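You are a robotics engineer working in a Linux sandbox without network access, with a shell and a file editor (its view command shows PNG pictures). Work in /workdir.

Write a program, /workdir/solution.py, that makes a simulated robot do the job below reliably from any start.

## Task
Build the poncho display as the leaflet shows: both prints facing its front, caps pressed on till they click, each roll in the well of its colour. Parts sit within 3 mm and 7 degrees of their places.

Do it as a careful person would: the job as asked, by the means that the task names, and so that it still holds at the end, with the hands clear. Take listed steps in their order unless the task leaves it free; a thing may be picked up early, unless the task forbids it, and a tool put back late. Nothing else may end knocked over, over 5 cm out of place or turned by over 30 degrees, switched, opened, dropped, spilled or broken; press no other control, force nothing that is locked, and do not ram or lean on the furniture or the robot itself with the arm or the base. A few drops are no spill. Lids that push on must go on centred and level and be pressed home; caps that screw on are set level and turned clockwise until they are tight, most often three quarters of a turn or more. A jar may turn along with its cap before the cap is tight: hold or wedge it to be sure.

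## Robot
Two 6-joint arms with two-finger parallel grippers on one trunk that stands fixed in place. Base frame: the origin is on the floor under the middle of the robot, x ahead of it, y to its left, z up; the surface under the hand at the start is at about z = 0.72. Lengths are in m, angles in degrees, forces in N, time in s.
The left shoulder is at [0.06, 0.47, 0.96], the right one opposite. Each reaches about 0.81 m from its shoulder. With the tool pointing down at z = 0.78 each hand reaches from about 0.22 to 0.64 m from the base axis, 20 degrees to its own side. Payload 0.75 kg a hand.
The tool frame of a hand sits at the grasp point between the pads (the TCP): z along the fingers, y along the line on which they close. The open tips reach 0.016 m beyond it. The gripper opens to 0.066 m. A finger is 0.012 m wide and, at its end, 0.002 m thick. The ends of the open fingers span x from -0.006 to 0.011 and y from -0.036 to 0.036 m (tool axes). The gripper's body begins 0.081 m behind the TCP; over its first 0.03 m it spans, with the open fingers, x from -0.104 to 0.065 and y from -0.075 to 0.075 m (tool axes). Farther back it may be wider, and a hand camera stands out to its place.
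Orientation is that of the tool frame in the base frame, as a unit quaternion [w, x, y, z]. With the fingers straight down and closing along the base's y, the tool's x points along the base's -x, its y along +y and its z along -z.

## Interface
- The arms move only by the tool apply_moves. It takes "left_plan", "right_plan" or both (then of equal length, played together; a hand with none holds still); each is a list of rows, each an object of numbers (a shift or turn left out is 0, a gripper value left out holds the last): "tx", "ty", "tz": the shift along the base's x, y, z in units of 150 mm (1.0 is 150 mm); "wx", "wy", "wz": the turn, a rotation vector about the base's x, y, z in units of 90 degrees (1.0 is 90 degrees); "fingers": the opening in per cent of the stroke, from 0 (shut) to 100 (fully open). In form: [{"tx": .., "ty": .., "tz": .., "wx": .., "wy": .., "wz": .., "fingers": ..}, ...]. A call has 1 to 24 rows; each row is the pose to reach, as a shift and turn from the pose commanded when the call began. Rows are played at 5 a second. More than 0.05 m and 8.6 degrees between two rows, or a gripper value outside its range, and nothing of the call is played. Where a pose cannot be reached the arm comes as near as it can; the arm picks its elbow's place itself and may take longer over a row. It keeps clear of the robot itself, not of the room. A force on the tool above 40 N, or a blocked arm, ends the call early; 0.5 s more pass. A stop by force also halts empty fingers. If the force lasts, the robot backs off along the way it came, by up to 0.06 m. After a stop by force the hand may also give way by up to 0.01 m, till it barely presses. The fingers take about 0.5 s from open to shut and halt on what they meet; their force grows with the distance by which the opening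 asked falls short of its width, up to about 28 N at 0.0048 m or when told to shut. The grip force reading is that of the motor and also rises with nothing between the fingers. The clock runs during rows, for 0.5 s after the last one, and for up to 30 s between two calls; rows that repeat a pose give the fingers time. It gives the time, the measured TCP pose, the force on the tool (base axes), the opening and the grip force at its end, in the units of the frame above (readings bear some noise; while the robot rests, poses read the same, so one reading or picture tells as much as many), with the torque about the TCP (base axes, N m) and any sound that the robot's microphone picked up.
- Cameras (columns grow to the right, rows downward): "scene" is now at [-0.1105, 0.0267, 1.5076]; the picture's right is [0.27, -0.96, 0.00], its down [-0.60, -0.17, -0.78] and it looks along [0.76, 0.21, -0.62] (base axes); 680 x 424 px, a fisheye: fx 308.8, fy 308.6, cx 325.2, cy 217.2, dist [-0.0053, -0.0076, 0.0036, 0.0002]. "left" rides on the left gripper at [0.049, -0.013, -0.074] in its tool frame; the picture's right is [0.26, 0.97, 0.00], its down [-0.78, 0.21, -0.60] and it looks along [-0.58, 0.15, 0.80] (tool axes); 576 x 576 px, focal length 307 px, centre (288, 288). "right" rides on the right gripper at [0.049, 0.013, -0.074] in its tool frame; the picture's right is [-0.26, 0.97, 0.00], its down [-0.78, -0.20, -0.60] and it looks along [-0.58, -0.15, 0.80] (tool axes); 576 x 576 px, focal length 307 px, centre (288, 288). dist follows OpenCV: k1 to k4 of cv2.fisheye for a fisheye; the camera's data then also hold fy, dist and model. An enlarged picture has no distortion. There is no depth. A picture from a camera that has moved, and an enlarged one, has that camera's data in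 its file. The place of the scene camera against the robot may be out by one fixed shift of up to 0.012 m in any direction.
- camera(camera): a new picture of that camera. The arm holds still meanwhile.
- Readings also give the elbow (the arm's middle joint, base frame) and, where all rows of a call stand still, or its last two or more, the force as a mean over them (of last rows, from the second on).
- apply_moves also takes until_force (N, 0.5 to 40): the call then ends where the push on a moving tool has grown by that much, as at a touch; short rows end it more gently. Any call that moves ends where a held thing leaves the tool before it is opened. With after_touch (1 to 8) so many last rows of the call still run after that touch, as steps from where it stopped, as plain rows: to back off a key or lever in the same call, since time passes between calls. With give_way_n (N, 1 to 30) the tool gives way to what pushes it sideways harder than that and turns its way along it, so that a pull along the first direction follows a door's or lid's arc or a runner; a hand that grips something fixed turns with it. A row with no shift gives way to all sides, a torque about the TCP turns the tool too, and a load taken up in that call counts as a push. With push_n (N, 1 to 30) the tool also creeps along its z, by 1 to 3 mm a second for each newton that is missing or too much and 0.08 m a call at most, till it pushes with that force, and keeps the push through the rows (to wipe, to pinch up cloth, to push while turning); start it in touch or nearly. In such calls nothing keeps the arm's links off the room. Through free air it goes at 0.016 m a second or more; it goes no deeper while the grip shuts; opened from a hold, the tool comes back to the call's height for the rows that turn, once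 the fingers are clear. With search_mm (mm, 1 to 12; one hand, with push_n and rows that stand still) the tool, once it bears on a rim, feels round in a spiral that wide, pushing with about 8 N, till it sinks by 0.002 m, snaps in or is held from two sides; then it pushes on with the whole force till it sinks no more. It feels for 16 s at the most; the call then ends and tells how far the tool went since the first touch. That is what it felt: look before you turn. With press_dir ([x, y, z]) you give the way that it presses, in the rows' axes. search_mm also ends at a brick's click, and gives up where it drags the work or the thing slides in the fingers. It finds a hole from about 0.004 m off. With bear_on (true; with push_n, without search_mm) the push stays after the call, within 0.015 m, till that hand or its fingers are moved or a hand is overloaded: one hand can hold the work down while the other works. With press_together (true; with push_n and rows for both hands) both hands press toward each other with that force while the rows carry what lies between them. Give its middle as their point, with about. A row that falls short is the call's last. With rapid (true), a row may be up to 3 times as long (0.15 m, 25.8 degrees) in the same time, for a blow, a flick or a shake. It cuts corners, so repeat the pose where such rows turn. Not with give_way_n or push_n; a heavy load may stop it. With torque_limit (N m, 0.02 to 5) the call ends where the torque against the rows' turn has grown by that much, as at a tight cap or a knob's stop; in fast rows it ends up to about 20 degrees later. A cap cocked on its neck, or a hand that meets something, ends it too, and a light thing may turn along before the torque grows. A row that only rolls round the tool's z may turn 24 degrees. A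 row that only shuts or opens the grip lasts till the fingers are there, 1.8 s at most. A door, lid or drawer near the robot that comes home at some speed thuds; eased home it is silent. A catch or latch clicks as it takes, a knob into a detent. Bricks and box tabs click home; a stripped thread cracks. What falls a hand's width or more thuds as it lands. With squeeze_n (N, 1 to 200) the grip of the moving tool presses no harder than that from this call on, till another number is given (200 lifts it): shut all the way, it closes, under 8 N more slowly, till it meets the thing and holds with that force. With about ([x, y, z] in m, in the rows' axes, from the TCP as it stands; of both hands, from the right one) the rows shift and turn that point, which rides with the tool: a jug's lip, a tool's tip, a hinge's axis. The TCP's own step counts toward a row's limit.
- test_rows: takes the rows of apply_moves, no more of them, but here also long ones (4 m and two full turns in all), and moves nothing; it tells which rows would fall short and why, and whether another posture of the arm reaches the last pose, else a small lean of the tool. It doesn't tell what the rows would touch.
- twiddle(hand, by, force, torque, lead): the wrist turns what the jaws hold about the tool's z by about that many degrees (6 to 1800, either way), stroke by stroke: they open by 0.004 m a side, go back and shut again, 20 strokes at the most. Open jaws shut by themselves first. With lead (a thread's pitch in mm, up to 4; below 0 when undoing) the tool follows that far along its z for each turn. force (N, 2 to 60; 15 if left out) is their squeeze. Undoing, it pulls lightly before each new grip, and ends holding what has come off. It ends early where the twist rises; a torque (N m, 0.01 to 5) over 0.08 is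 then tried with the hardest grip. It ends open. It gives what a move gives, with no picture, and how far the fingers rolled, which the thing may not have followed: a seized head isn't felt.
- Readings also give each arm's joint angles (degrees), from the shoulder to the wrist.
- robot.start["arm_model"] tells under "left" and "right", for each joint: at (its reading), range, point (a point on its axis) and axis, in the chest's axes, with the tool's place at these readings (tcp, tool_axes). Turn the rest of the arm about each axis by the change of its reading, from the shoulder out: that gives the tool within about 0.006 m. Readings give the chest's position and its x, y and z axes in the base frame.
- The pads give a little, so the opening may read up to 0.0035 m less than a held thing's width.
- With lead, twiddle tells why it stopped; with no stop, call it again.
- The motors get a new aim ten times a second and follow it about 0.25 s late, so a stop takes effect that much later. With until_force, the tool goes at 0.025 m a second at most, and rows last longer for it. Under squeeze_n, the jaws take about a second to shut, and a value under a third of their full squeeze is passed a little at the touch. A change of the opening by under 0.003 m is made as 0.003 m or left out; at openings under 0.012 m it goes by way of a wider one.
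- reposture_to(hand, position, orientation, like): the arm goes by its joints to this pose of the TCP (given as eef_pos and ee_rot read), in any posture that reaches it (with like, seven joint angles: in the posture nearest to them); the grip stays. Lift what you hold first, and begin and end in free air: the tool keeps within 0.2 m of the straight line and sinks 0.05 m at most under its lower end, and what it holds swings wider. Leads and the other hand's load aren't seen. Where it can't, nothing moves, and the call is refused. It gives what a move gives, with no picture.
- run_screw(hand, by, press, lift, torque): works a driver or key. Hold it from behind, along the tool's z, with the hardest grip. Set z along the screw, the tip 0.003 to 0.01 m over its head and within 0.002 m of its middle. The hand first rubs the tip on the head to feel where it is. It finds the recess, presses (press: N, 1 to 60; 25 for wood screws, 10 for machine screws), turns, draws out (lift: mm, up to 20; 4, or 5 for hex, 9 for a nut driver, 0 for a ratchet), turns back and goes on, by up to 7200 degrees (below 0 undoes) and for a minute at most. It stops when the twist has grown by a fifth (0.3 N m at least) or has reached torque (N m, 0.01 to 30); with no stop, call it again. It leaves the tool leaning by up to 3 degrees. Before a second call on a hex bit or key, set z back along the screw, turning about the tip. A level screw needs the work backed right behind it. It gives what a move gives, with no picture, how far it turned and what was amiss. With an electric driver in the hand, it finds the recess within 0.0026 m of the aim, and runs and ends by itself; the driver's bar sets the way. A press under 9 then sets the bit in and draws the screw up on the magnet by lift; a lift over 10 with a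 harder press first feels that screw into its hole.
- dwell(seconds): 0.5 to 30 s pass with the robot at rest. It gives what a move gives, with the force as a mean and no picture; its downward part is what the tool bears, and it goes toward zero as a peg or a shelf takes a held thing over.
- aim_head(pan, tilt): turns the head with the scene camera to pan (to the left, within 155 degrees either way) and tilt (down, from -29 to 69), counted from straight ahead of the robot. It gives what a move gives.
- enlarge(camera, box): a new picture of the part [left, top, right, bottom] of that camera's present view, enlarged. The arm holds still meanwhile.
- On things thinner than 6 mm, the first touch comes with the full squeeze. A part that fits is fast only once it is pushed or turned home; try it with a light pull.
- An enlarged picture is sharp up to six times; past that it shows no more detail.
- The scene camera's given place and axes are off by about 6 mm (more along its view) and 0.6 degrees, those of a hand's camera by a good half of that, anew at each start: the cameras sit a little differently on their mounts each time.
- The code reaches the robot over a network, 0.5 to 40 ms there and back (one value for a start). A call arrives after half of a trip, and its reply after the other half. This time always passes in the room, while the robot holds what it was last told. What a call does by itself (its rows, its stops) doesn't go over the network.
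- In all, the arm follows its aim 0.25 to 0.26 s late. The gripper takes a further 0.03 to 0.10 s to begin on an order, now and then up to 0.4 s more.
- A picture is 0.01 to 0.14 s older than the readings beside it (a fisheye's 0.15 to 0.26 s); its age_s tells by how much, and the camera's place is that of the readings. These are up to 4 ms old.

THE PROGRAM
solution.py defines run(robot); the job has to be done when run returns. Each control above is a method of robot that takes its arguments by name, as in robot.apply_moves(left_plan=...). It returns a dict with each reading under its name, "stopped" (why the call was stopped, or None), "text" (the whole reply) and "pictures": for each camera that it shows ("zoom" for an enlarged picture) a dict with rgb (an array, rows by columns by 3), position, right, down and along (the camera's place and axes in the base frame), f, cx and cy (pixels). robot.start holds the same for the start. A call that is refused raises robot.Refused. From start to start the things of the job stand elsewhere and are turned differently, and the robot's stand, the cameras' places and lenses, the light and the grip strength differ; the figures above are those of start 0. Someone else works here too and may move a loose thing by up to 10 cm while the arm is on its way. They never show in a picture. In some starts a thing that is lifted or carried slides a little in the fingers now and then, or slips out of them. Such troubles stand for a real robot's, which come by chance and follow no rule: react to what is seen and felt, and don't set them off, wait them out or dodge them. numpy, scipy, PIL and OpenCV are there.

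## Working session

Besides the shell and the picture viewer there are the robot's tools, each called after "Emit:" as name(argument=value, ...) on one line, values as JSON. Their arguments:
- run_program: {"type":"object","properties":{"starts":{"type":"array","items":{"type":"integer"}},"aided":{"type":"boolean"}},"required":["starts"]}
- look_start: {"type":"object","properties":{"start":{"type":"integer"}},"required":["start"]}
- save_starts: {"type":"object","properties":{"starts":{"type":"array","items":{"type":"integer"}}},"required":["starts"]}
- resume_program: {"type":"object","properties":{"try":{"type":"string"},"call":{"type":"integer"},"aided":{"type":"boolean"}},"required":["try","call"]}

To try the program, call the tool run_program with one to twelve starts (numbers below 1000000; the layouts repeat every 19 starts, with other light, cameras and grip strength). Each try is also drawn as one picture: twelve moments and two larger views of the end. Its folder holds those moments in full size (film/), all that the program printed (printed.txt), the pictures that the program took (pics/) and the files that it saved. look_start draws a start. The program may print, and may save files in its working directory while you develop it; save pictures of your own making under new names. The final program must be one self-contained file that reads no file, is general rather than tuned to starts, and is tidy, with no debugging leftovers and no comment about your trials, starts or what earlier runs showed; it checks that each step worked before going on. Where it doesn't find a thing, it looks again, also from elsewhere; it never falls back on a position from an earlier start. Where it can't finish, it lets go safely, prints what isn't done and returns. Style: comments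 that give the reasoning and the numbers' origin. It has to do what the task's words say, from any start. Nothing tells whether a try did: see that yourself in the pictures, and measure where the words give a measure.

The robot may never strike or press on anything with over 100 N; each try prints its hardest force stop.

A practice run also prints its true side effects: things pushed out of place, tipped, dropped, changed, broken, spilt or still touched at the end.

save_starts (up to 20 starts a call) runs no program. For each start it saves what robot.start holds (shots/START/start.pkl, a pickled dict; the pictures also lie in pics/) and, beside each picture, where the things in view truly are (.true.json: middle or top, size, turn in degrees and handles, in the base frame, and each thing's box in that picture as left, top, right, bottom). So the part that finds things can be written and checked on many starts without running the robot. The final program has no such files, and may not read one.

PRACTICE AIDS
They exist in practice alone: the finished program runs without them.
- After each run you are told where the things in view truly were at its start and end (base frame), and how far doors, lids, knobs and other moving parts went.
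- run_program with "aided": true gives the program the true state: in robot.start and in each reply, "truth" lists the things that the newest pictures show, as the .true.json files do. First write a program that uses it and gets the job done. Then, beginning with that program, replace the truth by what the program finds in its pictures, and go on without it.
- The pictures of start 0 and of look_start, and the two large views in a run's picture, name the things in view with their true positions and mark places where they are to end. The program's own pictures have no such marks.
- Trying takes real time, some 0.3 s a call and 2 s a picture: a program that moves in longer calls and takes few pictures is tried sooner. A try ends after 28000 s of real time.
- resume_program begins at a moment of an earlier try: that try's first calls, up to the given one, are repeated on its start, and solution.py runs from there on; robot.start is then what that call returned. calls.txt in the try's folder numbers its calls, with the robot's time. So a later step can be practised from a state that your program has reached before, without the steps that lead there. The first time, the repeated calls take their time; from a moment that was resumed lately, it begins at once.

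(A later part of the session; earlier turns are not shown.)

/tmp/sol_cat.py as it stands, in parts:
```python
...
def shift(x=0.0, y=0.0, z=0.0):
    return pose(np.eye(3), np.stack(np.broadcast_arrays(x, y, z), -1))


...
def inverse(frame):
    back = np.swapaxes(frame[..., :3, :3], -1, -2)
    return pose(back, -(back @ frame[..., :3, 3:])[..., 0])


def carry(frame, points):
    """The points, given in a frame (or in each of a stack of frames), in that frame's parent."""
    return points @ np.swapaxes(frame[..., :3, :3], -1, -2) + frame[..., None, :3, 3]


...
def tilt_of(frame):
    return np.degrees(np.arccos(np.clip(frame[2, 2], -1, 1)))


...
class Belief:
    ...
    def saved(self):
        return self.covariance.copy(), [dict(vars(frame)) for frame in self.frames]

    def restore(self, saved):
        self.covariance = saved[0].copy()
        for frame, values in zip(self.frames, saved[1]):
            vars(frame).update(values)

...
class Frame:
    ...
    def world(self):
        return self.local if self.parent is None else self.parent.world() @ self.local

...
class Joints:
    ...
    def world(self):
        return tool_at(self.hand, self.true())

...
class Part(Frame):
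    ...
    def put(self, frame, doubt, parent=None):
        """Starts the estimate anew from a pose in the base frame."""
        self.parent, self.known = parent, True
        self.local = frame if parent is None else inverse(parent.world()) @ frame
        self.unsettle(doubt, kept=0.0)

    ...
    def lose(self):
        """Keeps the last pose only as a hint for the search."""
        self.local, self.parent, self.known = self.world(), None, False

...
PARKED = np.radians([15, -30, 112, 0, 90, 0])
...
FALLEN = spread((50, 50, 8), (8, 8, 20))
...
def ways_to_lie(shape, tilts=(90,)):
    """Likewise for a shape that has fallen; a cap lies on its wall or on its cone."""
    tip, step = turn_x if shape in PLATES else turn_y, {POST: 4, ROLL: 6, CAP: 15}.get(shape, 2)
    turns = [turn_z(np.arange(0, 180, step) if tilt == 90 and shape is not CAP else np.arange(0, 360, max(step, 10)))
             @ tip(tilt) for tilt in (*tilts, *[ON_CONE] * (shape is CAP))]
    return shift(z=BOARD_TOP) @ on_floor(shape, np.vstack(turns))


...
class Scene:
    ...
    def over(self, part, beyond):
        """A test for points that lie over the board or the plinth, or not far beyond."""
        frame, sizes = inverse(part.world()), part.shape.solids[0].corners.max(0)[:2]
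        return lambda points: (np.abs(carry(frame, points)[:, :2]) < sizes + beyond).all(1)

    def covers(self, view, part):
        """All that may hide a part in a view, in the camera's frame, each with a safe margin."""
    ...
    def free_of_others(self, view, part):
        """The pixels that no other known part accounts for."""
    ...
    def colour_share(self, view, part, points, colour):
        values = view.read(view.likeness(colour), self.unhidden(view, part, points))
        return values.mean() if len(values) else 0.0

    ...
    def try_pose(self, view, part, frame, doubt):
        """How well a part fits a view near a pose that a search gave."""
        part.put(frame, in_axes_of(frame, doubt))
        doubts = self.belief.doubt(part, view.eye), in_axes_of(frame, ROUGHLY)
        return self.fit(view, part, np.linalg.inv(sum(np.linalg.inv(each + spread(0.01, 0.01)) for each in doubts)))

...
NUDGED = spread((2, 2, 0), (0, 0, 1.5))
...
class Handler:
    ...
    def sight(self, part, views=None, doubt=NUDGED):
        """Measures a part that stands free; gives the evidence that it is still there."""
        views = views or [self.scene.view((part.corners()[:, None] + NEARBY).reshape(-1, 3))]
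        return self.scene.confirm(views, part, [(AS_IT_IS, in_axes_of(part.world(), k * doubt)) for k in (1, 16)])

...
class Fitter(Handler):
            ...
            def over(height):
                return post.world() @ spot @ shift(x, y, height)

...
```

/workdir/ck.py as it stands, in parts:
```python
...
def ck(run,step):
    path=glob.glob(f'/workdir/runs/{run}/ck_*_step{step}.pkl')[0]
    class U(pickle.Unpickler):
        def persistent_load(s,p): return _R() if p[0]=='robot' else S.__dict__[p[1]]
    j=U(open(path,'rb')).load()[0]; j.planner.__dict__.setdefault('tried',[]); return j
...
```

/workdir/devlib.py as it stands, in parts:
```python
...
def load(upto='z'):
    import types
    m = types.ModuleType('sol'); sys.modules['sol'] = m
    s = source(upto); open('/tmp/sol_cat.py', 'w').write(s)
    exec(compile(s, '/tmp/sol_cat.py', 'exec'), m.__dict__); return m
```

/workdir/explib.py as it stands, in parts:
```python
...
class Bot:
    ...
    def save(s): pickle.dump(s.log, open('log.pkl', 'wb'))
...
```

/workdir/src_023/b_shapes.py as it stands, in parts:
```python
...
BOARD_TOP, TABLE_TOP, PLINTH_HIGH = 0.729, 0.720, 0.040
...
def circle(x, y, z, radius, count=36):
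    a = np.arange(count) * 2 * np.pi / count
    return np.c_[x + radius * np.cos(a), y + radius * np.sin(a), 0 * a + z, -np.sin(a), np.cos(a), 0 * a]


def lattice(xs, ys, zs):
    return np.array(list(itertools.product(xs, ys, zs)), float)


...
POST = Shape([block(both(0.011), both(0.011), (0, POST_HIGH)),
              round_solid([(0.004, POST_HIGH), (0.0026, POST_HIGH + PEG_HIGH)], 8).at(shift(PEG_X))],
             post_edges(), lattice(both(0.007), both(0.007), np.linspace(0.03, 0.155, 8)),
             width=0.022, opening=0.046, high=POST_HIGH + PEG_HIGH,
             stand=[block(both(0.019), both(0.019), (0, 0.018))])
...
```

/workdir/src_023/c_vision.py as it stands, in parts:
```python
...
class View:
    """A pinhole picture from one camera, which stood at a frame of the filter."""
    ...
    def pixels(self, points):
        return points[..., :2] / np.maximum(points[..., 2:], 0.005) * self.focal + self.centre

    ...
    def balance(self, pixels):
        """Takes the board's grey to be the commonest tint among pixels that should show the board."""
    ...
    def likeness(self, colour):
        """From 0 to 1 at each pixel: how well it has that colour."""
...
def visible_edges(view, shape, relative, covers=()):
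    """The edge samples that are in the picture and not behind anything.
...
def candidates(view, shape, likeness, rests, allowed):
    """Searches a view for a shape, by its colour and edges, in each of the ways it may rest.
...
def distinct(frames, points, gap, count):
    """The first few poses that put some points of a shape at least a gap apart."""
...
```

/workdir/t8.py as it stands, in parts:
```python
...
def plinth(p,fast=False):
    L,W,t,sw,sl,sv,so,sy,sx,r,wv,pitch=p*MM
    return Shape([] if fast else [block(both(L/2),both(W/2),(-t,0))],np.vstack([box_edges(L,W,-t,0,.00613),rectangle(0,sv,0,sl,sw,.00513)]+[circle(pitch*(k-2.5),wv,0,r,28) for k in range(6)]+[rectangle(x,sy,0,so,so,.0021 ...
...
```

View /workdir/pics/m.png

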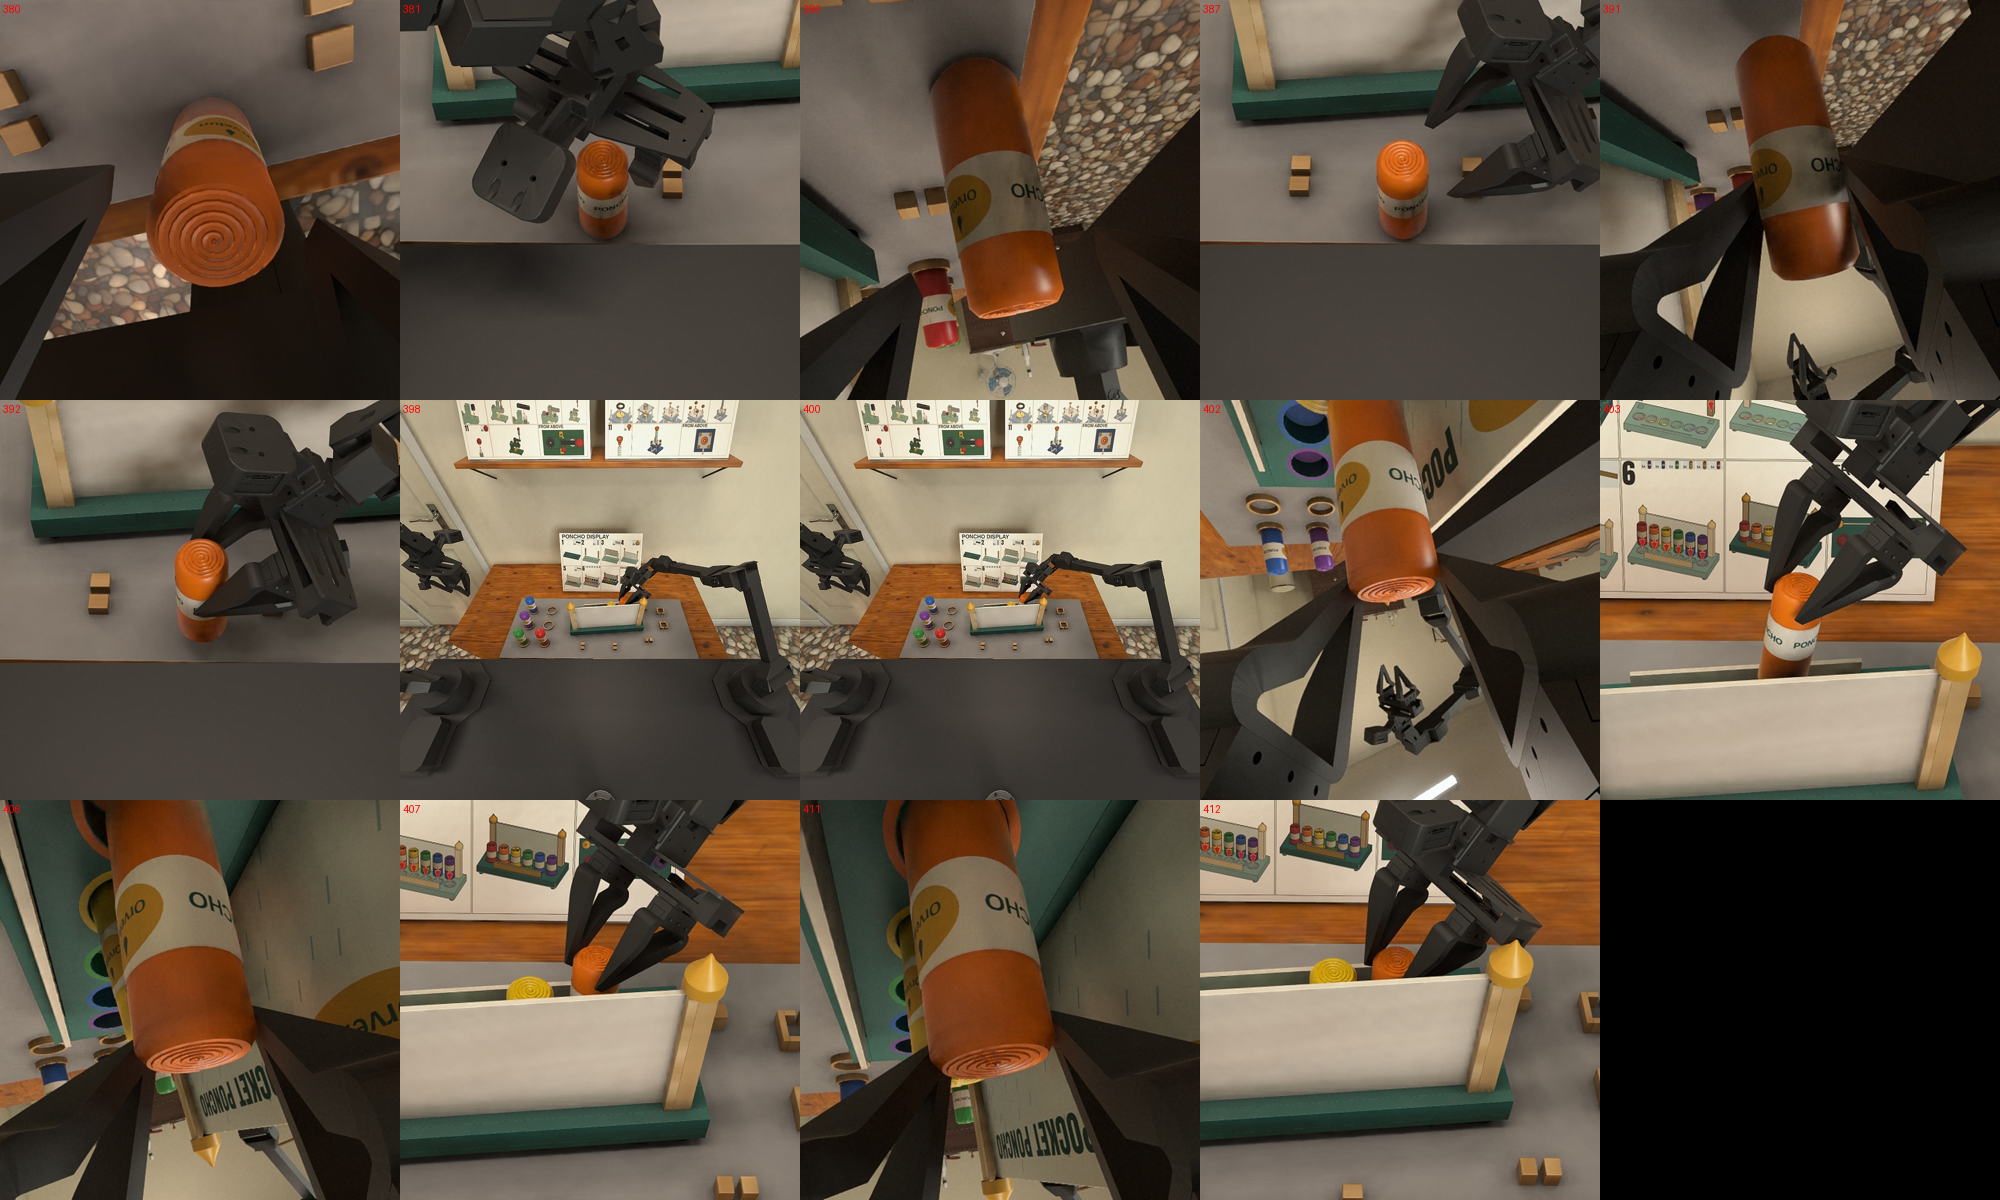

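```bash
cd /workdir; cat src/f_scene.py
```

```text
# --------------------------------------------------------------------------------- looking

# In the base's axes. A part that stands on the board may be anywhere on it, but is level and
# at its height; one that has fallen may lie on the table, or with an end on something.
STANDING = spread((50, 50, 0.3), (0.3, 0.3, 20))
FALLEN = spread((50, 50, 8), (8, 8, 20))
# How far from the truth a search leaves a part; it tells nothing about height and tilt.
ROUGHLY = spread((3, 3, 1000), (90, 90, 4))
TABLE = lattice((0.24, 0.70), both(0.52), (TABLE_TOP, 0.82))


def in_axes_of(frame, doubt):
    """A covariance given in the base's axes, in a frame's own."""
    turned = adjoint(pose(frame[:3, :3].T, np.zeros(3)))
    return turned @ doubt @ turned.T


def ways_to_stand(shape):
    """The poses in which a shape stands on the board over the base's origin, finely enough to find it."""
    angles = {BOARD: np.arange(70, 111, 1.5), PLINTH: np.arange(0, 360, 3), SIGN: np.arange(0, 180, 2),
              STRIP: np.arange(0, 180, 3), POST: np.arange(0, 360, 15)}.get(shape, np.zeros(1))
    return shift(z=BOARD_TOP + PLINTH_HIGH * (shape is PLINTH)) @ turn_z(angles)


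def on_floor(shape, turns):
    """The poses with those turns in which a shape touches the level of the origin, centred over it."""
    corners = carry(turns, np.vstack([solid.corners for solid in shape.solids]))
    return shift(*-corners[..., :2].mean(1).T, -corners[..., 2].min(1)) @ turns


def ways_to_lie(shape, tilts=(90,)):
    """Likewise for a shape that has fallen; a cap lies on its wall or on its cone."""
    tip, step = turn_x if shape in PLATES else turn_y, {POST: 4, ROLL: 6, CAP: 15}.get(shape, 2)
    turns = [turn_z(np.arange(0, 180, step) if tilt == 90 and shape is not CAP else np.arange(0, 360, max(step, 10)))
             @ tip(tilt) for tilt in (*tilts, *[ON_CONE] * (shape is CAP))]
    return shift(z=BOARD_TOP) @ on_floor(shape, np.vstack(turns))


def settled(frame, rests):
    """A pose brought to the height and tilt of the way to rest that is most like it."""
    rest = rests[np.argmax(rests[:, 2, :3] @ frame[2, :3])]
    return shift(*frame[:2, 3]) @ turn_z(yaw_of(frame @ inverse(rest))) @ shift(*-rest[:2, 3]) @ rest


def tells(found, part):
    """Whether a view shows enough of a part to say if it is there."""
    return found.count >= min(0.15 * len(part.shape.creases) + 12, 40)


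class Scene:
    """The robot and the parts as far as they are known, and the ways to look at them."""

    def __init__(self, robot):
        self.robot, self.belief, self.arms = robot, Belief(), []
        self.arms += [Arm(robot, self.belief, hand, self.arms) for hand in SIDE]
        self.board, self.plinth, self.sign, self.strip = (Part(self.belief, *spec) for spec in (
            ('board', BOARD, 'grey'), ('plinth', PLINTH, 'teal'), ('sign', SIGN, 'cream'), ('strip', STRIP, 'ochre')))
        self.posts = [Part(self.belief, 'post', POST, 'wood') for _ in range(2)]
        self.caps = [Part(self.belief, 'cap', CAP, 'ochre') for _ in range(2)]
        self.rolls = [Part(self.belief, colour + ' roll', ROLL, colour) for colour in ROLL_COLOURS]
        self.parts = [self.plinth, self.sign, *self.rolls, self.strip, *self.posts, *self.caps]
        self.stands, self.lens, self.eye, self.first_view = [], None, None, None

    def aim_head(self, pan):
        """The head stays where this puts it, so that its camera's error is one fixed pose."""
        self.robot.aim_head(pan=pan, tilt=50)
        self.lens = self.robot.camera(camera='scene')['pictures']['scene']
        # 6 mm and 0.6 degrees at each start, and a fixed shift of up to 12 mm.
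        self.eye = Frame(self.belief, camera_pose(self.lens), spread(8, 0.6))

    def view(self, points, arm=None):
        """A picture from the head, or from a hand, enlarged to take in these points."""
        eye, lens = (arm.eye, arm.lens) if arm else (self.eye, self.lens)
        seen = carry(inverse(eye.world()), points)
        if arm:
            pixels = seen[:, :2] / np.maximum(seen[:, 2:], 0.005)
        else:
            radius = np.hypot(seen[:, 0], seen[:, 1])
            angle = np.arctan2(radius, seen[:, 2])
            pixels = seen[:, :2] * (angle * np.polyval(np.r_[lens['dist'][::-1], 1], angle ** 2) / radius)[:, None]
        size = np.array(lens['rgb'].shape[1::-1])
        pixels = np.clip(pixels * lens['f'] + (lens['cx'], lens['cy']), 0, size)
        # Enlarging shows more only up to six times.
        side = np.clip(np.ptp(pixels, axis=0).max() * 1.1 + 8, size[0] / (3.5 if arm else 6), size[1])
        corner = np.clip((pixels.min(0) + pixels.max(0) - side) / 2, 0, size - side).astype(int)
        reply = self.robot.enlarge(camera=arm.hand if arm else 'scene',
                                   box=[*corner.tolist(), *(corner + int(side)).tolist()])
        return View(reply['pictures']['zoom'], eye)

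    def overview(self, points, arm=None, leeway=0):
        """A view with its colours set against the board, or against where a board can be."""
        view = self.view(points, arm)
        view.leeway = leeway
        frame = self.board.world() if self.board.known else shift(0.44, 0, BOARD_TOP) @ turn_z(90)
        points = carry(frame, lattice(np.linspace(-0.38, 0.38, 77), np.linspace(-0.14, 0.14, 29), [0]))
        view.balance(view.pixels(carry(inverse(view.eye.world()), points)))
        return view

    def deck(self):
        """The board's pose for planning: it lies level, even where its estimate does not."""
        board = self.board.world()
        return shift(*board[:2, 3], BOARD_TOP) @ turn_z(yaw_of(board))

    def fixtures(self):
        return [solid.at(self.deck()) for solid in self.stands]

    def over(self, part, beyond):
        """A test for points that lie over the board or the plinth, or not far beyond."""
        frame, sizes = inverse(part.world()), part.shape.solids[0].corners.max(0)[:2]
        return lambda points: (np.abs(carry(frame, points)[:, :2]) < sizes + beyond).all(1)

    def covers(self, view, part):
        """All that may hide a part in a view, in the camera's frame, each with a safe margin."""
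        # An edge that only just shows over the sign cannot be told from the sign's own.
        covers = [(solid, (3 if other is self.sign else 0.5) * MM) for other in self.parts
                  if other.known and other is not part for solid in other.solids()]
        # A stand that is not known yet may hide the foot of the part in it.
        own = [solid.at(part.world()) for solid in part.shape.stand if not self.stands]
        covers += [(solid, 1 * MM) for solid in self.fixtures() + own] + [(TRUNK[0], 5 * MM)]
        for arm in self.arms:
            # To a hand's own camera the margin of its fingers must not hide what lies between them.
            solids = arm.solids(wider=0.009)[:2] if view.eye is arm.eye else arm.solids()
            covers += [(solid, 2.5 * MM) for solid in solids]
        camera = inverse(view.eye.world())
        return [(solid.at(camera), margin) for solid, margin in covers]

    def unhidden(self, view, part, points):
        """The pixels of those points of a part that a view shows."""
        points = carry(inverse(view.eye.world()) @ part.world(), points)
        shown = view.shows(points)
        for solid, margin in self.covers(view, part):
            shown &= ~solid.hides(np.zeros(3), points, margin)
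        return view.pixels(points[shown])

    def in_sight(self, view, part):
        """How many edge samples of a part a view should show."""
        relative = inverse(view.eye.world()) @ part.world()
        return len(visible_edges(view, part.shape, relative, self.covers(view, part)))

    def fit(self, view, part, doubt=None):
        if doubt is None:
            doubt = self.belief.doubt(part, view.eye) + spread(0.2, 0.1)
        return match(view, part.shape, inverse(view.eye.world()) @ part.world(), doubt, self.covers(view, part))

    def observe(self, view, part, most=np.inf):
        """Learns from a view that shows a part. Gives the evidence for it, or against it below 0."""
        found = self.fit(view, part)
        # A hand sees what it holds from so close that a few edges will do.
        if not (tells(found, part) or found.count >= 12 and part.parent is view.eye.parent is not None):
            return 0.0
        if found.share > part.shape.sure:
            self.belief.fuse(part, view.eye, found)
        return min(found.count, most) * (found.share - part.shape.sure)

    def confirm(self, views, part, guesses, hasty=True):
        """Tries guesses, each a change of a part's pose with its doubt, and keeps the best.

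        If hasty, the first that the views clearly bear out will do. Gives the evidence for the best."""
        # The view that shows more of the part goes first, as it is less easily misled.
        counts = {view: self.in_sight(view, part) for view in views}
        views, before, tried = sorted(views, key=counts.get, reverse=True), self.belief.saved(), []
        for change, doubt in guesses:
            part.move(change)
            part.unsettle(doubt)
            # No guess is to win just because it would show more edges than the expected pose.
            evidence = [self.observe(view, part, counts[view] + 10) for view in views]
            clear = any(each > 0.3 * (1 - part.shape.sure) * counts[view] for view, each in zip(views, evidence))
            if hasty and min(evidence) >= 0 and (clear or not any(evidence) and not tried):
                return sum(evidence)
            # A later guess has to be clearly better than the first; among many, one scores 10 by chance.
            handicap = 0 if not tried else 6 if hasty or sum(evidence) > 12 else np.inf
            tried.append((sum(evidence) - handicap, sum(evidence), self.belief.saved()))
            self.belief.restore(before)
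        _, evidence, after = max(tried, key=lambda entry: entry[0])
        if evidence > 0:
            self.belief.restore(after)
        return evidence or tried[0][1]

    def pick_twin(self, views, part):
        """Settles which way a post's groove faces, and which end of a lying part is its foot."""
        twins = part.twins()
        if len(twins) > 1:
            self.confirm(views, part, [(twin, spread(1, 0.7)) for twin in twins], hasty=False)

    def slides(self, views, part, angles):
        """The likeliest poses of a held part that has slid by up to 26 mm and turned by about these angles.

        The views vote together, as one alone often shows only edges along which the part can slide."""
        steps, covers, found = np.arange(-8, 9, 2) * MM, [self.covers(view, part) for view in views], []
        fine = (shift(*lattice(steps, [0], steps).T)[:, None] @ turn_y(np.arange(-4, 5, 2))).reshape(-1, 4, 4)
        for x, z, angle in itertools.product((-0.018, 0, 0.018), (-0.018, 0, 0.018), angles):
            frames, score = shift(x, 0, z) @ fine @ turn_y(angle) @ part.local, np.zeros(len(fine))
            for view, hiding in zip(views, covers):
                tool = inverse(view.eye.world()) @ part.parent.world()
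                middle = tool @ frames[len(fine) // 2]
                edges = visible_edges(view, part.shape, middle, hiding)
                if len(edges) >= 12:
                    # The blur bridges the steps of the search; an edge that is missing counts against a pose.
                    blur = max(1.5, round(0.8 * MM * view.focal / np.linalg.norm(tool[:3, 3])))
                    some = edges[::len(edges) // 100 + 1]
                    grain = view.read(view.grain(blur), view.pixels(carry(tool @ frames, some[:, :3])))
                    agreement = np.sqrt(blur) * (grain * doubled(view.trace(middle, some)[1])).sum(-1).mean(1)
                    score += len(edges) * (agreement - 0.25)
            found += [(score[k], frames[k]) for k in np.argsort(-score)[:6]]
        return distinct([frame for _, frame in sorted(found, key=lambda entry: -entry[0])],
                        part.shape.coloured, 0.004, len(angles) // 6 + 3)

    def free_of_others(self, view, part):
        """The pixels that no other known part accounts for."""
        mask, camera = np.ones(view.rgb.shape[:2], np.uint8), inverse(view.eye.world())
        for other in self.parts:
            if other.known and other not in (part, self.plinth) and other.parent is not part:
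                points = carry(camera, other.corners())
                if (points[:, 2] > 0.02).all():
                    cv2.fillConvexPoly(mask, cv2.convexHull(view.pixels(points).round().astype(np.int32)), 0)
        return mask

    def colour_share(self, view, part, points, colour):
        values = view.read(view.likeness(colour), self.unhidden(view, part, points))
        return values.mean() if len(values) else 0.0

    def turn_to_print(self, view, part):
        """By how many degrees a plate's pose has to be turned to have its print toward -y, or None."""
        long, high = np.ptp(part.shape.solids[0].corners, axis=0)[[0, 2]]
        face = np.sign((inverse(part.world()) @ view.eye.world())[1, 3])
        points = lattice(np.linspace(-0.42, 0.42, 80) * long, [0.0025 * face], np.linspace(0.48, 0.85, 16) * high)
        values = view.read(view.linear, self.unhidden(view, part, points)) / view.grey
        if len(values) < 200:
            return None
        # Letters are dark on a lighter ground; the strip's ground is ochre. Both backs are plain and pale.
        dark, light = np.percentile(values.sum(1), (5, 70))
        printed = dark < 0.7 * light or np.median(values.min(1) / values.max(1)) < 0.5
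        return 180 * (printed == (face > 0))

    def well_colours(self):
        """The rolls in the order of the rings around the wells. Light may shift hues, but keeps their order."""
        view = self.overview(self.plinth.corners())
        rings = [self.unhidden(view, self.plinth, circle(x, y, 0, 0.0224)[:, :3]) for x, y, _ in WELLS]
        if min(map(len, rings)) < 8:
            raise Trouble('a well is hidden')
        hues = view.tones(np.array([[np.median(view.read(view.linear, ring), 0)] for ring in rings]))[..., 0]
        errors = wrapped(hues - [COLOURS[roll.colour][0] for roll in self.rolls])
        wells, order = linear_sum_assignment(errors ** 2)
        if np.abs(errors[wells, order]).max() > 35:
            raise Trouble('the colours of the wells cannot be told')
        return [self.rolls[k] for k in order]

    def has_its_colours(self, view, part):
        """The table's wood is as orange as a roll, so a lying roll has to show its label as well."""
        if part.shape is ROLL and tilt_of(part.world()) > 45:
            label = carry(shift(z=np.array([0.044, 0.066])), circle(0, 0, 0, 0.019)[:, :3]).reshape(-1, 3)
            eye = (inverse(part.world()) @ view.eye.world())[:2, 3]
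            if self.colour_share(view, part, label[unit(label[:, :2]) @ unit(eye) > 0.4], 'pale') < 0.2:
                return False
        return self.colour_share(view, part, part.shape.coloured, part.colour) > 0.4

    def try_pose(self, view, part, frame, doubt):
        """How well a part fits a view near a pose that a search gave."""
        part.put(frame, in_axes_of(frame, doubt))
        doubts = self.belief.doubt(part, view.eye), in_axes_of(frame, ROUGHLY)
        return self.fit(view, part, np.linalg.inv(sum(np.linalg.inv(each + spread(0.01, 0.01)) for each in doubts)))

    def find(self, part, wide, rests, doubt, allowed, arm=None):
        """Searches a wide view for a part, and checks each candidate in a close one."""
        shape, middle, before = part.shape, part.shape.coloured.mean(0, keepdims=True), self.belief.saved()
        likeness = wide.likeness(part.colour) * self.free_of_others(wide, part) * wide.searched
        for rough in distinct(candidates(wide, shape, likeness, rests, allowed), middle, 0.02, 3):
            corners = carry(rough, np.vstack([solid.corners for solid in shape.solids]))
            view = self.view((corners[:, None] + lattice(*[both(0.012)] * 3)).reshape(-1, 3), arm)
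            view.grey, view.leeway = wide.grey, wide.leeway
            frames = candidates(view, shape, view.likeness(part.colour) * self.free_of_others(view, part), rests,
                                lambda points: np.linalg.norm(points - carry(rough, middle), axis=1) < 0.03)
            # Only the fine fit tells which way a post's groove or the plinth's slot faces.
            frames = distinct(frames, shape.coloured, 0.004, 4 if shape in (POST, PLINTH, BOARD, CAP) else 2)
            tried = [self.try_pose(view, part, frame, doubt) for frame in frames]
            found = max(tried, key=lambda each: each.share * each.count ** 0.2, default=None)
            if found and tells(found, part) and found.share > shape.sure + (0.2 if doubt is FALLEN else 0.1):
                part.put(view.eye.world() @ found.relative, doubt)
                turned = self.turn_to_print(view, part) if shape in PLATES else 0
                if turned is not None and self.has_its_colours(view, part):
                    found = self.try_pose(view, part, settled(part.world(), rests) @ turn_z(turned), doubt)
                    if tells(found, part) and found.share > shape.sure:
                        self.belief.fuse(part, view.eye, found)
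                        self.pick_twin([view], part)
                        return True
        self.belief.restore(before)
        part.known = False
        return False

    def find_anyhow(self, part, wide, arm=None):
        """Searches a view for a part that stands or lies on the board, the table or the plinth."""
        standing, on_plinth = ways_to_stand(part.shape), shift(z=PLINTH_HIGH - 0.008)
        if part.shape in (BOARD, PLINTH):
            return self.find(part, wide, standing, STANDING, self.over(self.board, 0.01), arm)

        def beside_plinth(beyond):
            return lambda points: self.over(self.board, beyond)(points) & ~self.over(self.plinth, 0)(points)

        if self.find(part, wide, standing, STANDING, beside_plinth(0.01), arm):
            return True
        # The table's wood is much like a post or a roll. To the head a part that has fallen shows
        # as a change since the start; a hand, which has no such picture, keeps to the grey board.
        around, lying = beside_plinth(0.02 if arm else 0.2), ways_to_lie(part.shape)
        wide.searched = 1 if arm else wide.changed_since(self.first_view)
        ways = [(lying, around), (on_plinth @ lying, self.over(self.plinth, 0.03)),
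                (on_plinth @ standing, self.over(self.plinth, 0)), (standing, around)]
        if part.shape is POST:
            # It is long enough to come to lean on something.
            ways.append((ways_to_lie(POST, (65, 45, 25)), around))
        return any(self.find(part, wide, rests, FALLEN, allowed, arm) for rests, allowed in ways)
```

```bash
cd /workdir; sed -n 1,268p src/c_vision.py | sed -n '/^def tint/,$p;1,75p' | head -170; cat runs/024_start232/pics/226_zoom.json
```

```text
# ------------------------------------------------------------------------------- pictures

class View:
    """A pinhole picture from one camera, which stood at a frame of the filter."""

    def __init__(self, picture, eye):
        self.eye, self.rgb, self.focal = eye, picture['rgb'], picture['f']
        self.centre = np.array([picture['cx'], picture['cy']]) - 0.5
        self.size = np.array(self.rgb.shape[1::-1])
        self.smooth = cv2.GaussianBlur(self.rgb.astype(np.float32), (0, 0), 0.8)
        self.grey, self.leeway = None, 0        # leeway widens the ranges of all colours
        self.searched = 1                       # or a mask of the pixels in which to search
        self._grain = {}

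    def pixels(self, points):
        return points[..., :2] / np.maximum(points[..., 2:], 0.005) * self.focal + self.centre

    def shows(self, points):
        pixels = self.pixels(points)
        return (points[..., 2] > 0.02) & (pixels > 3).all(-1) & (pixels < self.size - 4).all(-1)

    @staticmethod
    def read(image, pixels):
        """The values of an image at a list or a table of pixels; 0 outside it."""
        shape = pixels.shape[:-1] + image.shape[2:]
        if not pixels.size:
            return np.zeros(shape)
        return cv2.remap(image, pixels.reshape(len(pixels), -1, 2).astype(np.float32), None,
                         cv2.INTER_LINEAR).reshape(shape)

    def trace(self, relative, edges):
        """Edge samples as pixels, their normals there, and the pixels' rate with the part's twist."""
        rotation, points = relative[:3, :3], carry(relative, edges[:, :3])
        lens = np.zeros((len(edges), 2, 3))
        lens[:, 0, 0] = lens[:, 1, 1] = 1
        lens[:, :, 2] = -points[:, :2] / points[:, 2:]
        lens = lens * (self.focal / points[:, 2, None, None]) @ rotation
        along = unit((lens @ edges[:, 3:, None])[..., 0])
        rates = np.concatenate([lens, np.cross(edges[:, None, :3], lens)], -1)
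        return self.pixels(points), np.c_[along[:, 1], -along[:, 0]], rates

    def grain(self, blur):
        """The direction of edges at each pixel, as a doubled angle, with a length up to 1."""
        if blur not in self._grain:
            dx, dy = (cv2.Sobel(self.smooth, -1, *order) / 8 for order in ((1, 0), (0, 1)))
            field_ = np.dstack([(dx * dx - dy * dy).sum(2), 2 * (dx * dy).sum(2)])
            # Faint edges count as much as strong ones once they stand out of the noise.
            length = np.linalg.norm(field_, axis=2, keepdims=True)
            self._grain[blur] = cv2.GaussianBlur(field_ / (length + 4 + 6 * np.median(length)), (0, 0), blur)
        return self._grain[blur]

    @cached_property
    def linear(self):
        """The cameras roll off softly from about level 212; this undoes most of that."""
        over = np.clip((self.smooth - 212) / 43, 0, 0.97)
        return np.minimum(self.smooth, 212) + 43 * np.arctanh(over)

    def balance(self, pixels):
        """Takes the board's grey to be the commonest tint among pixels that should show the board."""
        values = self.read(self.linear, pixels)
        values = values[values.min(1) > 10]
        if len(values) < 20:
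            raise Trouble('the picture shows nothing of the board')
        tints = np.log(values[:, ::2] / values[:, 1:2])
        alike = np.abs(tints[::5, None] - tints).max(-1) < 0.08
        self.grey = np.median(values[alike[alike.sum(1).argmax()]], 0)

    def tones(self, values):
        """Hue, saturation and brightness of a table of colours, with the board's grey as white."""
        return cv2.cvtColor((values / self.grey).astype(np.float32), cv2.COLOR_RGB2HSV)

    def likeness(self, colour):
        """From 0 to 1 at each pixel: how well it has that colour."""
{"position": [0.5442, -0.2982, 1.0671], "right": [-0.8293, -0.5503, -0.098], "down": [-0.5579, 0.8051, 0.2011], "along": [-0.0317, 0.2214, -0.9746], "f": 1003.4, "cx": -111.3, "cy": -363.3, "age_s": 0.037}
```

```bash
cd /workdir; cat > /tmp/t232.py <<'E'
import sys; sys.path.insert(0,'/workdir')
from ck import *
from PIL import Image
j=ck('025_start232',5); sc=j.scene
def V(n):
    p=json.load(open(f'/workdir/runs/024_start232/pics/{n:03d}_zoom.json')); p['rgb']=np.array(Image.open(f'/workdir/runs/024_start232/pics/{n:03d}_zoom.png').convert('RGB')); return View(p,sc.eye)
for a in sc.arms: a.joints.reading=PARKED.copy()
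wide=V(164); frame=sc.board.world()
points = carry(frame, lattice(np.linspace(-0.38, 0.38, 77), np.linspace(-0.14, 0.14, 29), [0]))
wide.balance(wide.pixels(carry(inverse(wide.eye.world()), points))); wide.leeway=.7
print('plinth',j.sight(sc.plinth,[V(167)],NUDGED*4), sc.plinth.world()[:3,3])
post=max(sc.posts,key=lambda p:p.world()[0,3]); post.lose()
shape=POST; rests=shift(z=PLINTH_HIGH-0.008)@ways_to_lie(POST)
out=[]
for n in (165,166,168):
    view=V(n); view.grey,view.leeway=wide.grey,wide.leeway
    lk=view.likeness('wood')*sc.free_of_others(view,post)
    frames=candidates(view,shape,lk,rests,sc.over(sc.plinth,.03))
    frames=distinct(frames,shape.coloured,.004,4)
    b=sc.belief.saved()
    im=view.rgb.copy()
    for k,f in enumerate(frames):
        m=sc.try_pose(view,post,f,FALLEN); w=view.eye.world()@m.relative
        post.put(w,FALLEN)
        print(n,(f[:3,3]*1e3).round(),(w[:3,3]*1e3).round(),round(tilt_of(w)),m.count,round(m.share,2),'need',shape.sure+.2,'col',round(float(sc.colour_share(view,post,shape.coloured,'wood')),2))
        if k==0:
            E=visible_edges(view,shape,m.relative,sc.covers(view,post))
            for p in view.pixels(carry(m.relative,E[:,:3])): cv2.circle(im,tuple(int(x) for x in p),1,(255,0,0),-1)
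    sc.belief.restore(b); post.known=False
    out.append(np.vstack([im,np.dstack([lk*255]*3).astype(np.uint8)]))
Image.fromarray(np.hstack(out)).save('/workdir/pics/m.png')
E
python3 /tmp/t232.py; sed -n '/def likeness/,/^def visible/p' src/c_vision.py; grep -n "COLOURS = " -A12 src/*.py | head -30; grep -n "POST = " -B3 -A8 src/b_shapes.py
```

```text
plinth 10.241729800113715 [0.4975 0.0323 0.7691]
165 [ 530. -184.  772.] [ 535. -185.  770.] 90 101 0.94 need 0.7 col 1.0
165 [ 530. -174.  772.] [ 527. -182.  778.] 90 103 0.86 need 0.7 col 1.0
165 [ 530. -165.  772.] [ 529. -182.  776.] 87 132 0.82 need 0.7 col 1.0
165 [ 528. -194.  772.] [ 533. -185.  771.] 92 93 0.92 need 0.7 col 1.0
166 [ 531. -183.  772.] [ 527. -183.  778.] 89 104 0.86 need 0.7 col 0.99
166 [ 531. -173.  772.] [ 527. -183.  778.] 89 104 0.87 need 0.7 col 0.99
166 [ 529. -194.  772.] [ 533. -185.  771.] 92 96 0.9 need 0.7 col 1.0
166 [ 529. -204.  772.] [ 530. -203.  774.] 90 114 0.66 need 0.7 col 1.0
168 [ 530. -182.  772.] [ 527. -183.  778.] 90 103 0.85 need 0.7 col 1.0
168 [ 530. -173.  772.] [ 526. -182.  779.] 91 138 0.88 need 0.7 col 1.0
168 [ 530. -211.  772.] [ 531. -203.  774.] 92 107 0.71 need 0.7 col 1.0
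168 [ 537. -187.  772.] [ 536. -185.  769.] 90 95 0.91 need 0.7 col 1.0
    def likeness(self, colour):
        """From 0 to 1 at each pixel: how well it has that colour."""
        hue, tolerance, saturations, brightnesses = COLOURS[colour]
        h, s, v = np.moveaxis(self.tones(self.linear), -1, 0)
        margins = [(tolerance - np.abs(wrapped(h - hue))) / 4,
                   (s - saturations[0]) / 0.08, (saturations[1] - s) / 0.08,
                   (v - brightnesses[0]) / 0.15, (brightnesses[1] - v) / 0.15]
        return np.clip(0.5 + self.leeway + np.min(margins, 0), 0, 1).astype(np.float32)

    def changed_since(self, earlier):
        """A mask of where the picture differs from an earlier one of that camera, whatever the exposure."""
        grid = np.stack(np.meshgrid(*map(np.arange, self.size)), -1)
        before = self.read(earlier.smooth, (grid - self.centre) * earlier.focal / self.focal + earlier.centre)
        ratio = np.log((self.smooth + 20) / (before + 20))
        # Grain and flicker make up to a tenth, and thin lines along edges that have not moved.
        changed = np.abs(ratio - np.median(ratio, (0, 1))).max(2) > 0.12
        return cv2.dilate(cv2.erode(changed.astype(np.uint8), np.ones((3, 3))), np.ones((9, 9)))

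    def edge_near(self, pixels, normals, reach):
        """For each sample, how far along its normal the picture has an edge, and whether it has."""
        steps = np.arange(-reach - 2, reach + 2.01, 0.5)
        along = np.c_[-normals[:, 1], normals[:, 0]]
        lanes = []
        for side in (-2.0, 0.0, 2.0):
            at = (pixels + side * along)[:, None] + steps[:, None] * normals[:, None]
            lanes.append(cv2.remap(self.smooth, at.astype(np.float32), None, cv2.INTER_LINEAR,
                                   borderMode=cv2.BORDER_REPLICATE))
        profile = np.mean(lanes, 0)
        across = np.linalg.norm(profile[:, 4:] - profile[:, :-4], axis=2)
        aslant = np.linalg.norm(lanes[2] - lanes[0], axis=2)[:, 3:-3] / 2
        before, here, after, steps = across[:, :-2], across[:, 1:-1], across[:, 2:], steps[3:-3]
        # An edge is a step of 5 levels or more that runs within some 25 degrees of the model's.
        peak = (here >= before) & (here > after) & (here > 5) & (aslant < 0.45 * here)
        merit = peak * np.minimum(here, 25) * np.exp(-0.5 * (steps / (0.6 * reach)) ** 2)
        best = np.arange(len(pixels)), merit.argmax(1)
        bend = np.minimum(before[best] - 2 * here[best] + after[best], -1e-6)
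        return steps[best[1]] + np.clip(0.25 * (before[best] - after[best]) / bend, -1, 1), merit[best] > 0


def doubled(normals):
    return np.stack([normals[..., 0] ** 2 - normals[..., 1] ** 2, 2 * normals[..., 0] * normals[..., 1]], -1)


def visible_edges(view, shape, relative, covers=()):
src/b_shapes.py:16:COLOURS = {
src/b_shapes.py-17-    'grey': (0, 400, (-1, 0.17), (0.62, 1.45)),
src/b_shapes.py-18-    'pale': (0, 400, (-1, 0.3), (0.6, 9)),
src/b_shapes.py-19-    'teal': (174, 16, (0.28, 0.75), (0.25, 2.0)),
src/b_shapes.py-20-    'cream': (0, 400, (-1, 0.26), (1.05, 9)),
src/b_shapes.py-21-    'wood': (39, 15, (0.15, 0.52), (0.8, 9)),
src/b_shapes.py-22-    'ochre': (42, 9, (0.5, 0.92), (0.25, 2.2)),
src/b_shapes.py-23-    'red': (0, 13, (0.45, 2), (0.5, 9)),
src/b_shapes.py-24-    'orange': (28, 11, (0.45, 2), (0.7, 9)),
src/b_shapes.py-25-    'yellow': (62, 20, (0.4, 2), (0.8, 9)),
src/b_shapes.py-26-    'green': (127, 24, (0.35, 2), (0.4, 9)),
src/b_shapes.py-27-    'blue': (220, 18, (0.4, 2), (0.4, 9)),
src/b_shapes.py-28-    'purple': (272, 24, (0.35, 2), (0.4, 9)),
--
src/b_shapes.py:30:ROLL_COLOURS = ['red', 'orange', 'yellow', 'green', 'blue', 'purple']
src/b_shapes.py-31-AS_IT_IS, ALL_ROUND = np.eye(4), turn_z(np.arange(0, 360, 15))
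src/b_shapes.py-32-
src/b_shapes.py-33-
src/b_shapes.py-34-def line(*corners, step=0.003):
src/b_shapes.py-35-    """Samples along a chain of straight edges, as rows of point and direction."""
src/b_shapes.py-36-    rows = []
src/b_shapes.py-37-    for start, end in itertools.pairwise(np.array(corners, float)):
src/b_shapes.py-38-        length = np.linalg.norm(end - start)
src/b_shapes.py-39-        count = max(2, int(length / step))
src/b_shapes.py-40-        # The last millimetres are left out: at a corner the next edge blurs this one.
src/b_shapes.py-41-        shares = 0.5 + ((np.arange(count) + 0.5) / count - 0.5) * max(0.5, 1 - 0.003 / length)
src/b_shapes.py-42-        rows.append(np.c_[start + np.outer(shares, end - start), np.tile(unit(end - start), (count, 1))])
130-    sure=0.75)      # a shift by one well leaves two thirds of its edges in place
131-SIGN = plate(0.272, 0.136, 0.085, (0.025, 0.045, 0.128))
132-STRIP = plate(0.200, 0.040, 0.070, (0.010, 0.031))
133:POST = Shape([block(both(0.011), both(0.011), (0, POST_HIGH)),
134-              round_solid([(0.004, POST_HIGH), (0.0026, POST_HIGH + PEG_HIGH)], 8).at(shift(PEG_X))],
135-             post_edges(), lattice(both(0.007), both(0.007), np.linspace(0.03, 0.155, 8)),
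136-             width=0.022, opening=0.046, high=POST_HIGH + PEG_HIGH,
137-             stand=[block(both(0.019), both(0.019), (0, 0.018))])
138-CAP_OUTLINE = [(0.0155, 0), (0.0155, 0.012), (0.005, 0.026), (0.001, 0.034)]
139-ON_CONE = 123       # the tilt in degrees of a cap that lies on its cone
140-CAP = Shape([round_solid(CAP_OUTLINE[:2]), round_solid([(0.011, 0.012), CAP_OUTLINE[-1]], 8)],
141-            np.vstack([circle(0, 0, z, radius) for radius, z in CAP_OUTLINE[:2]]),
```

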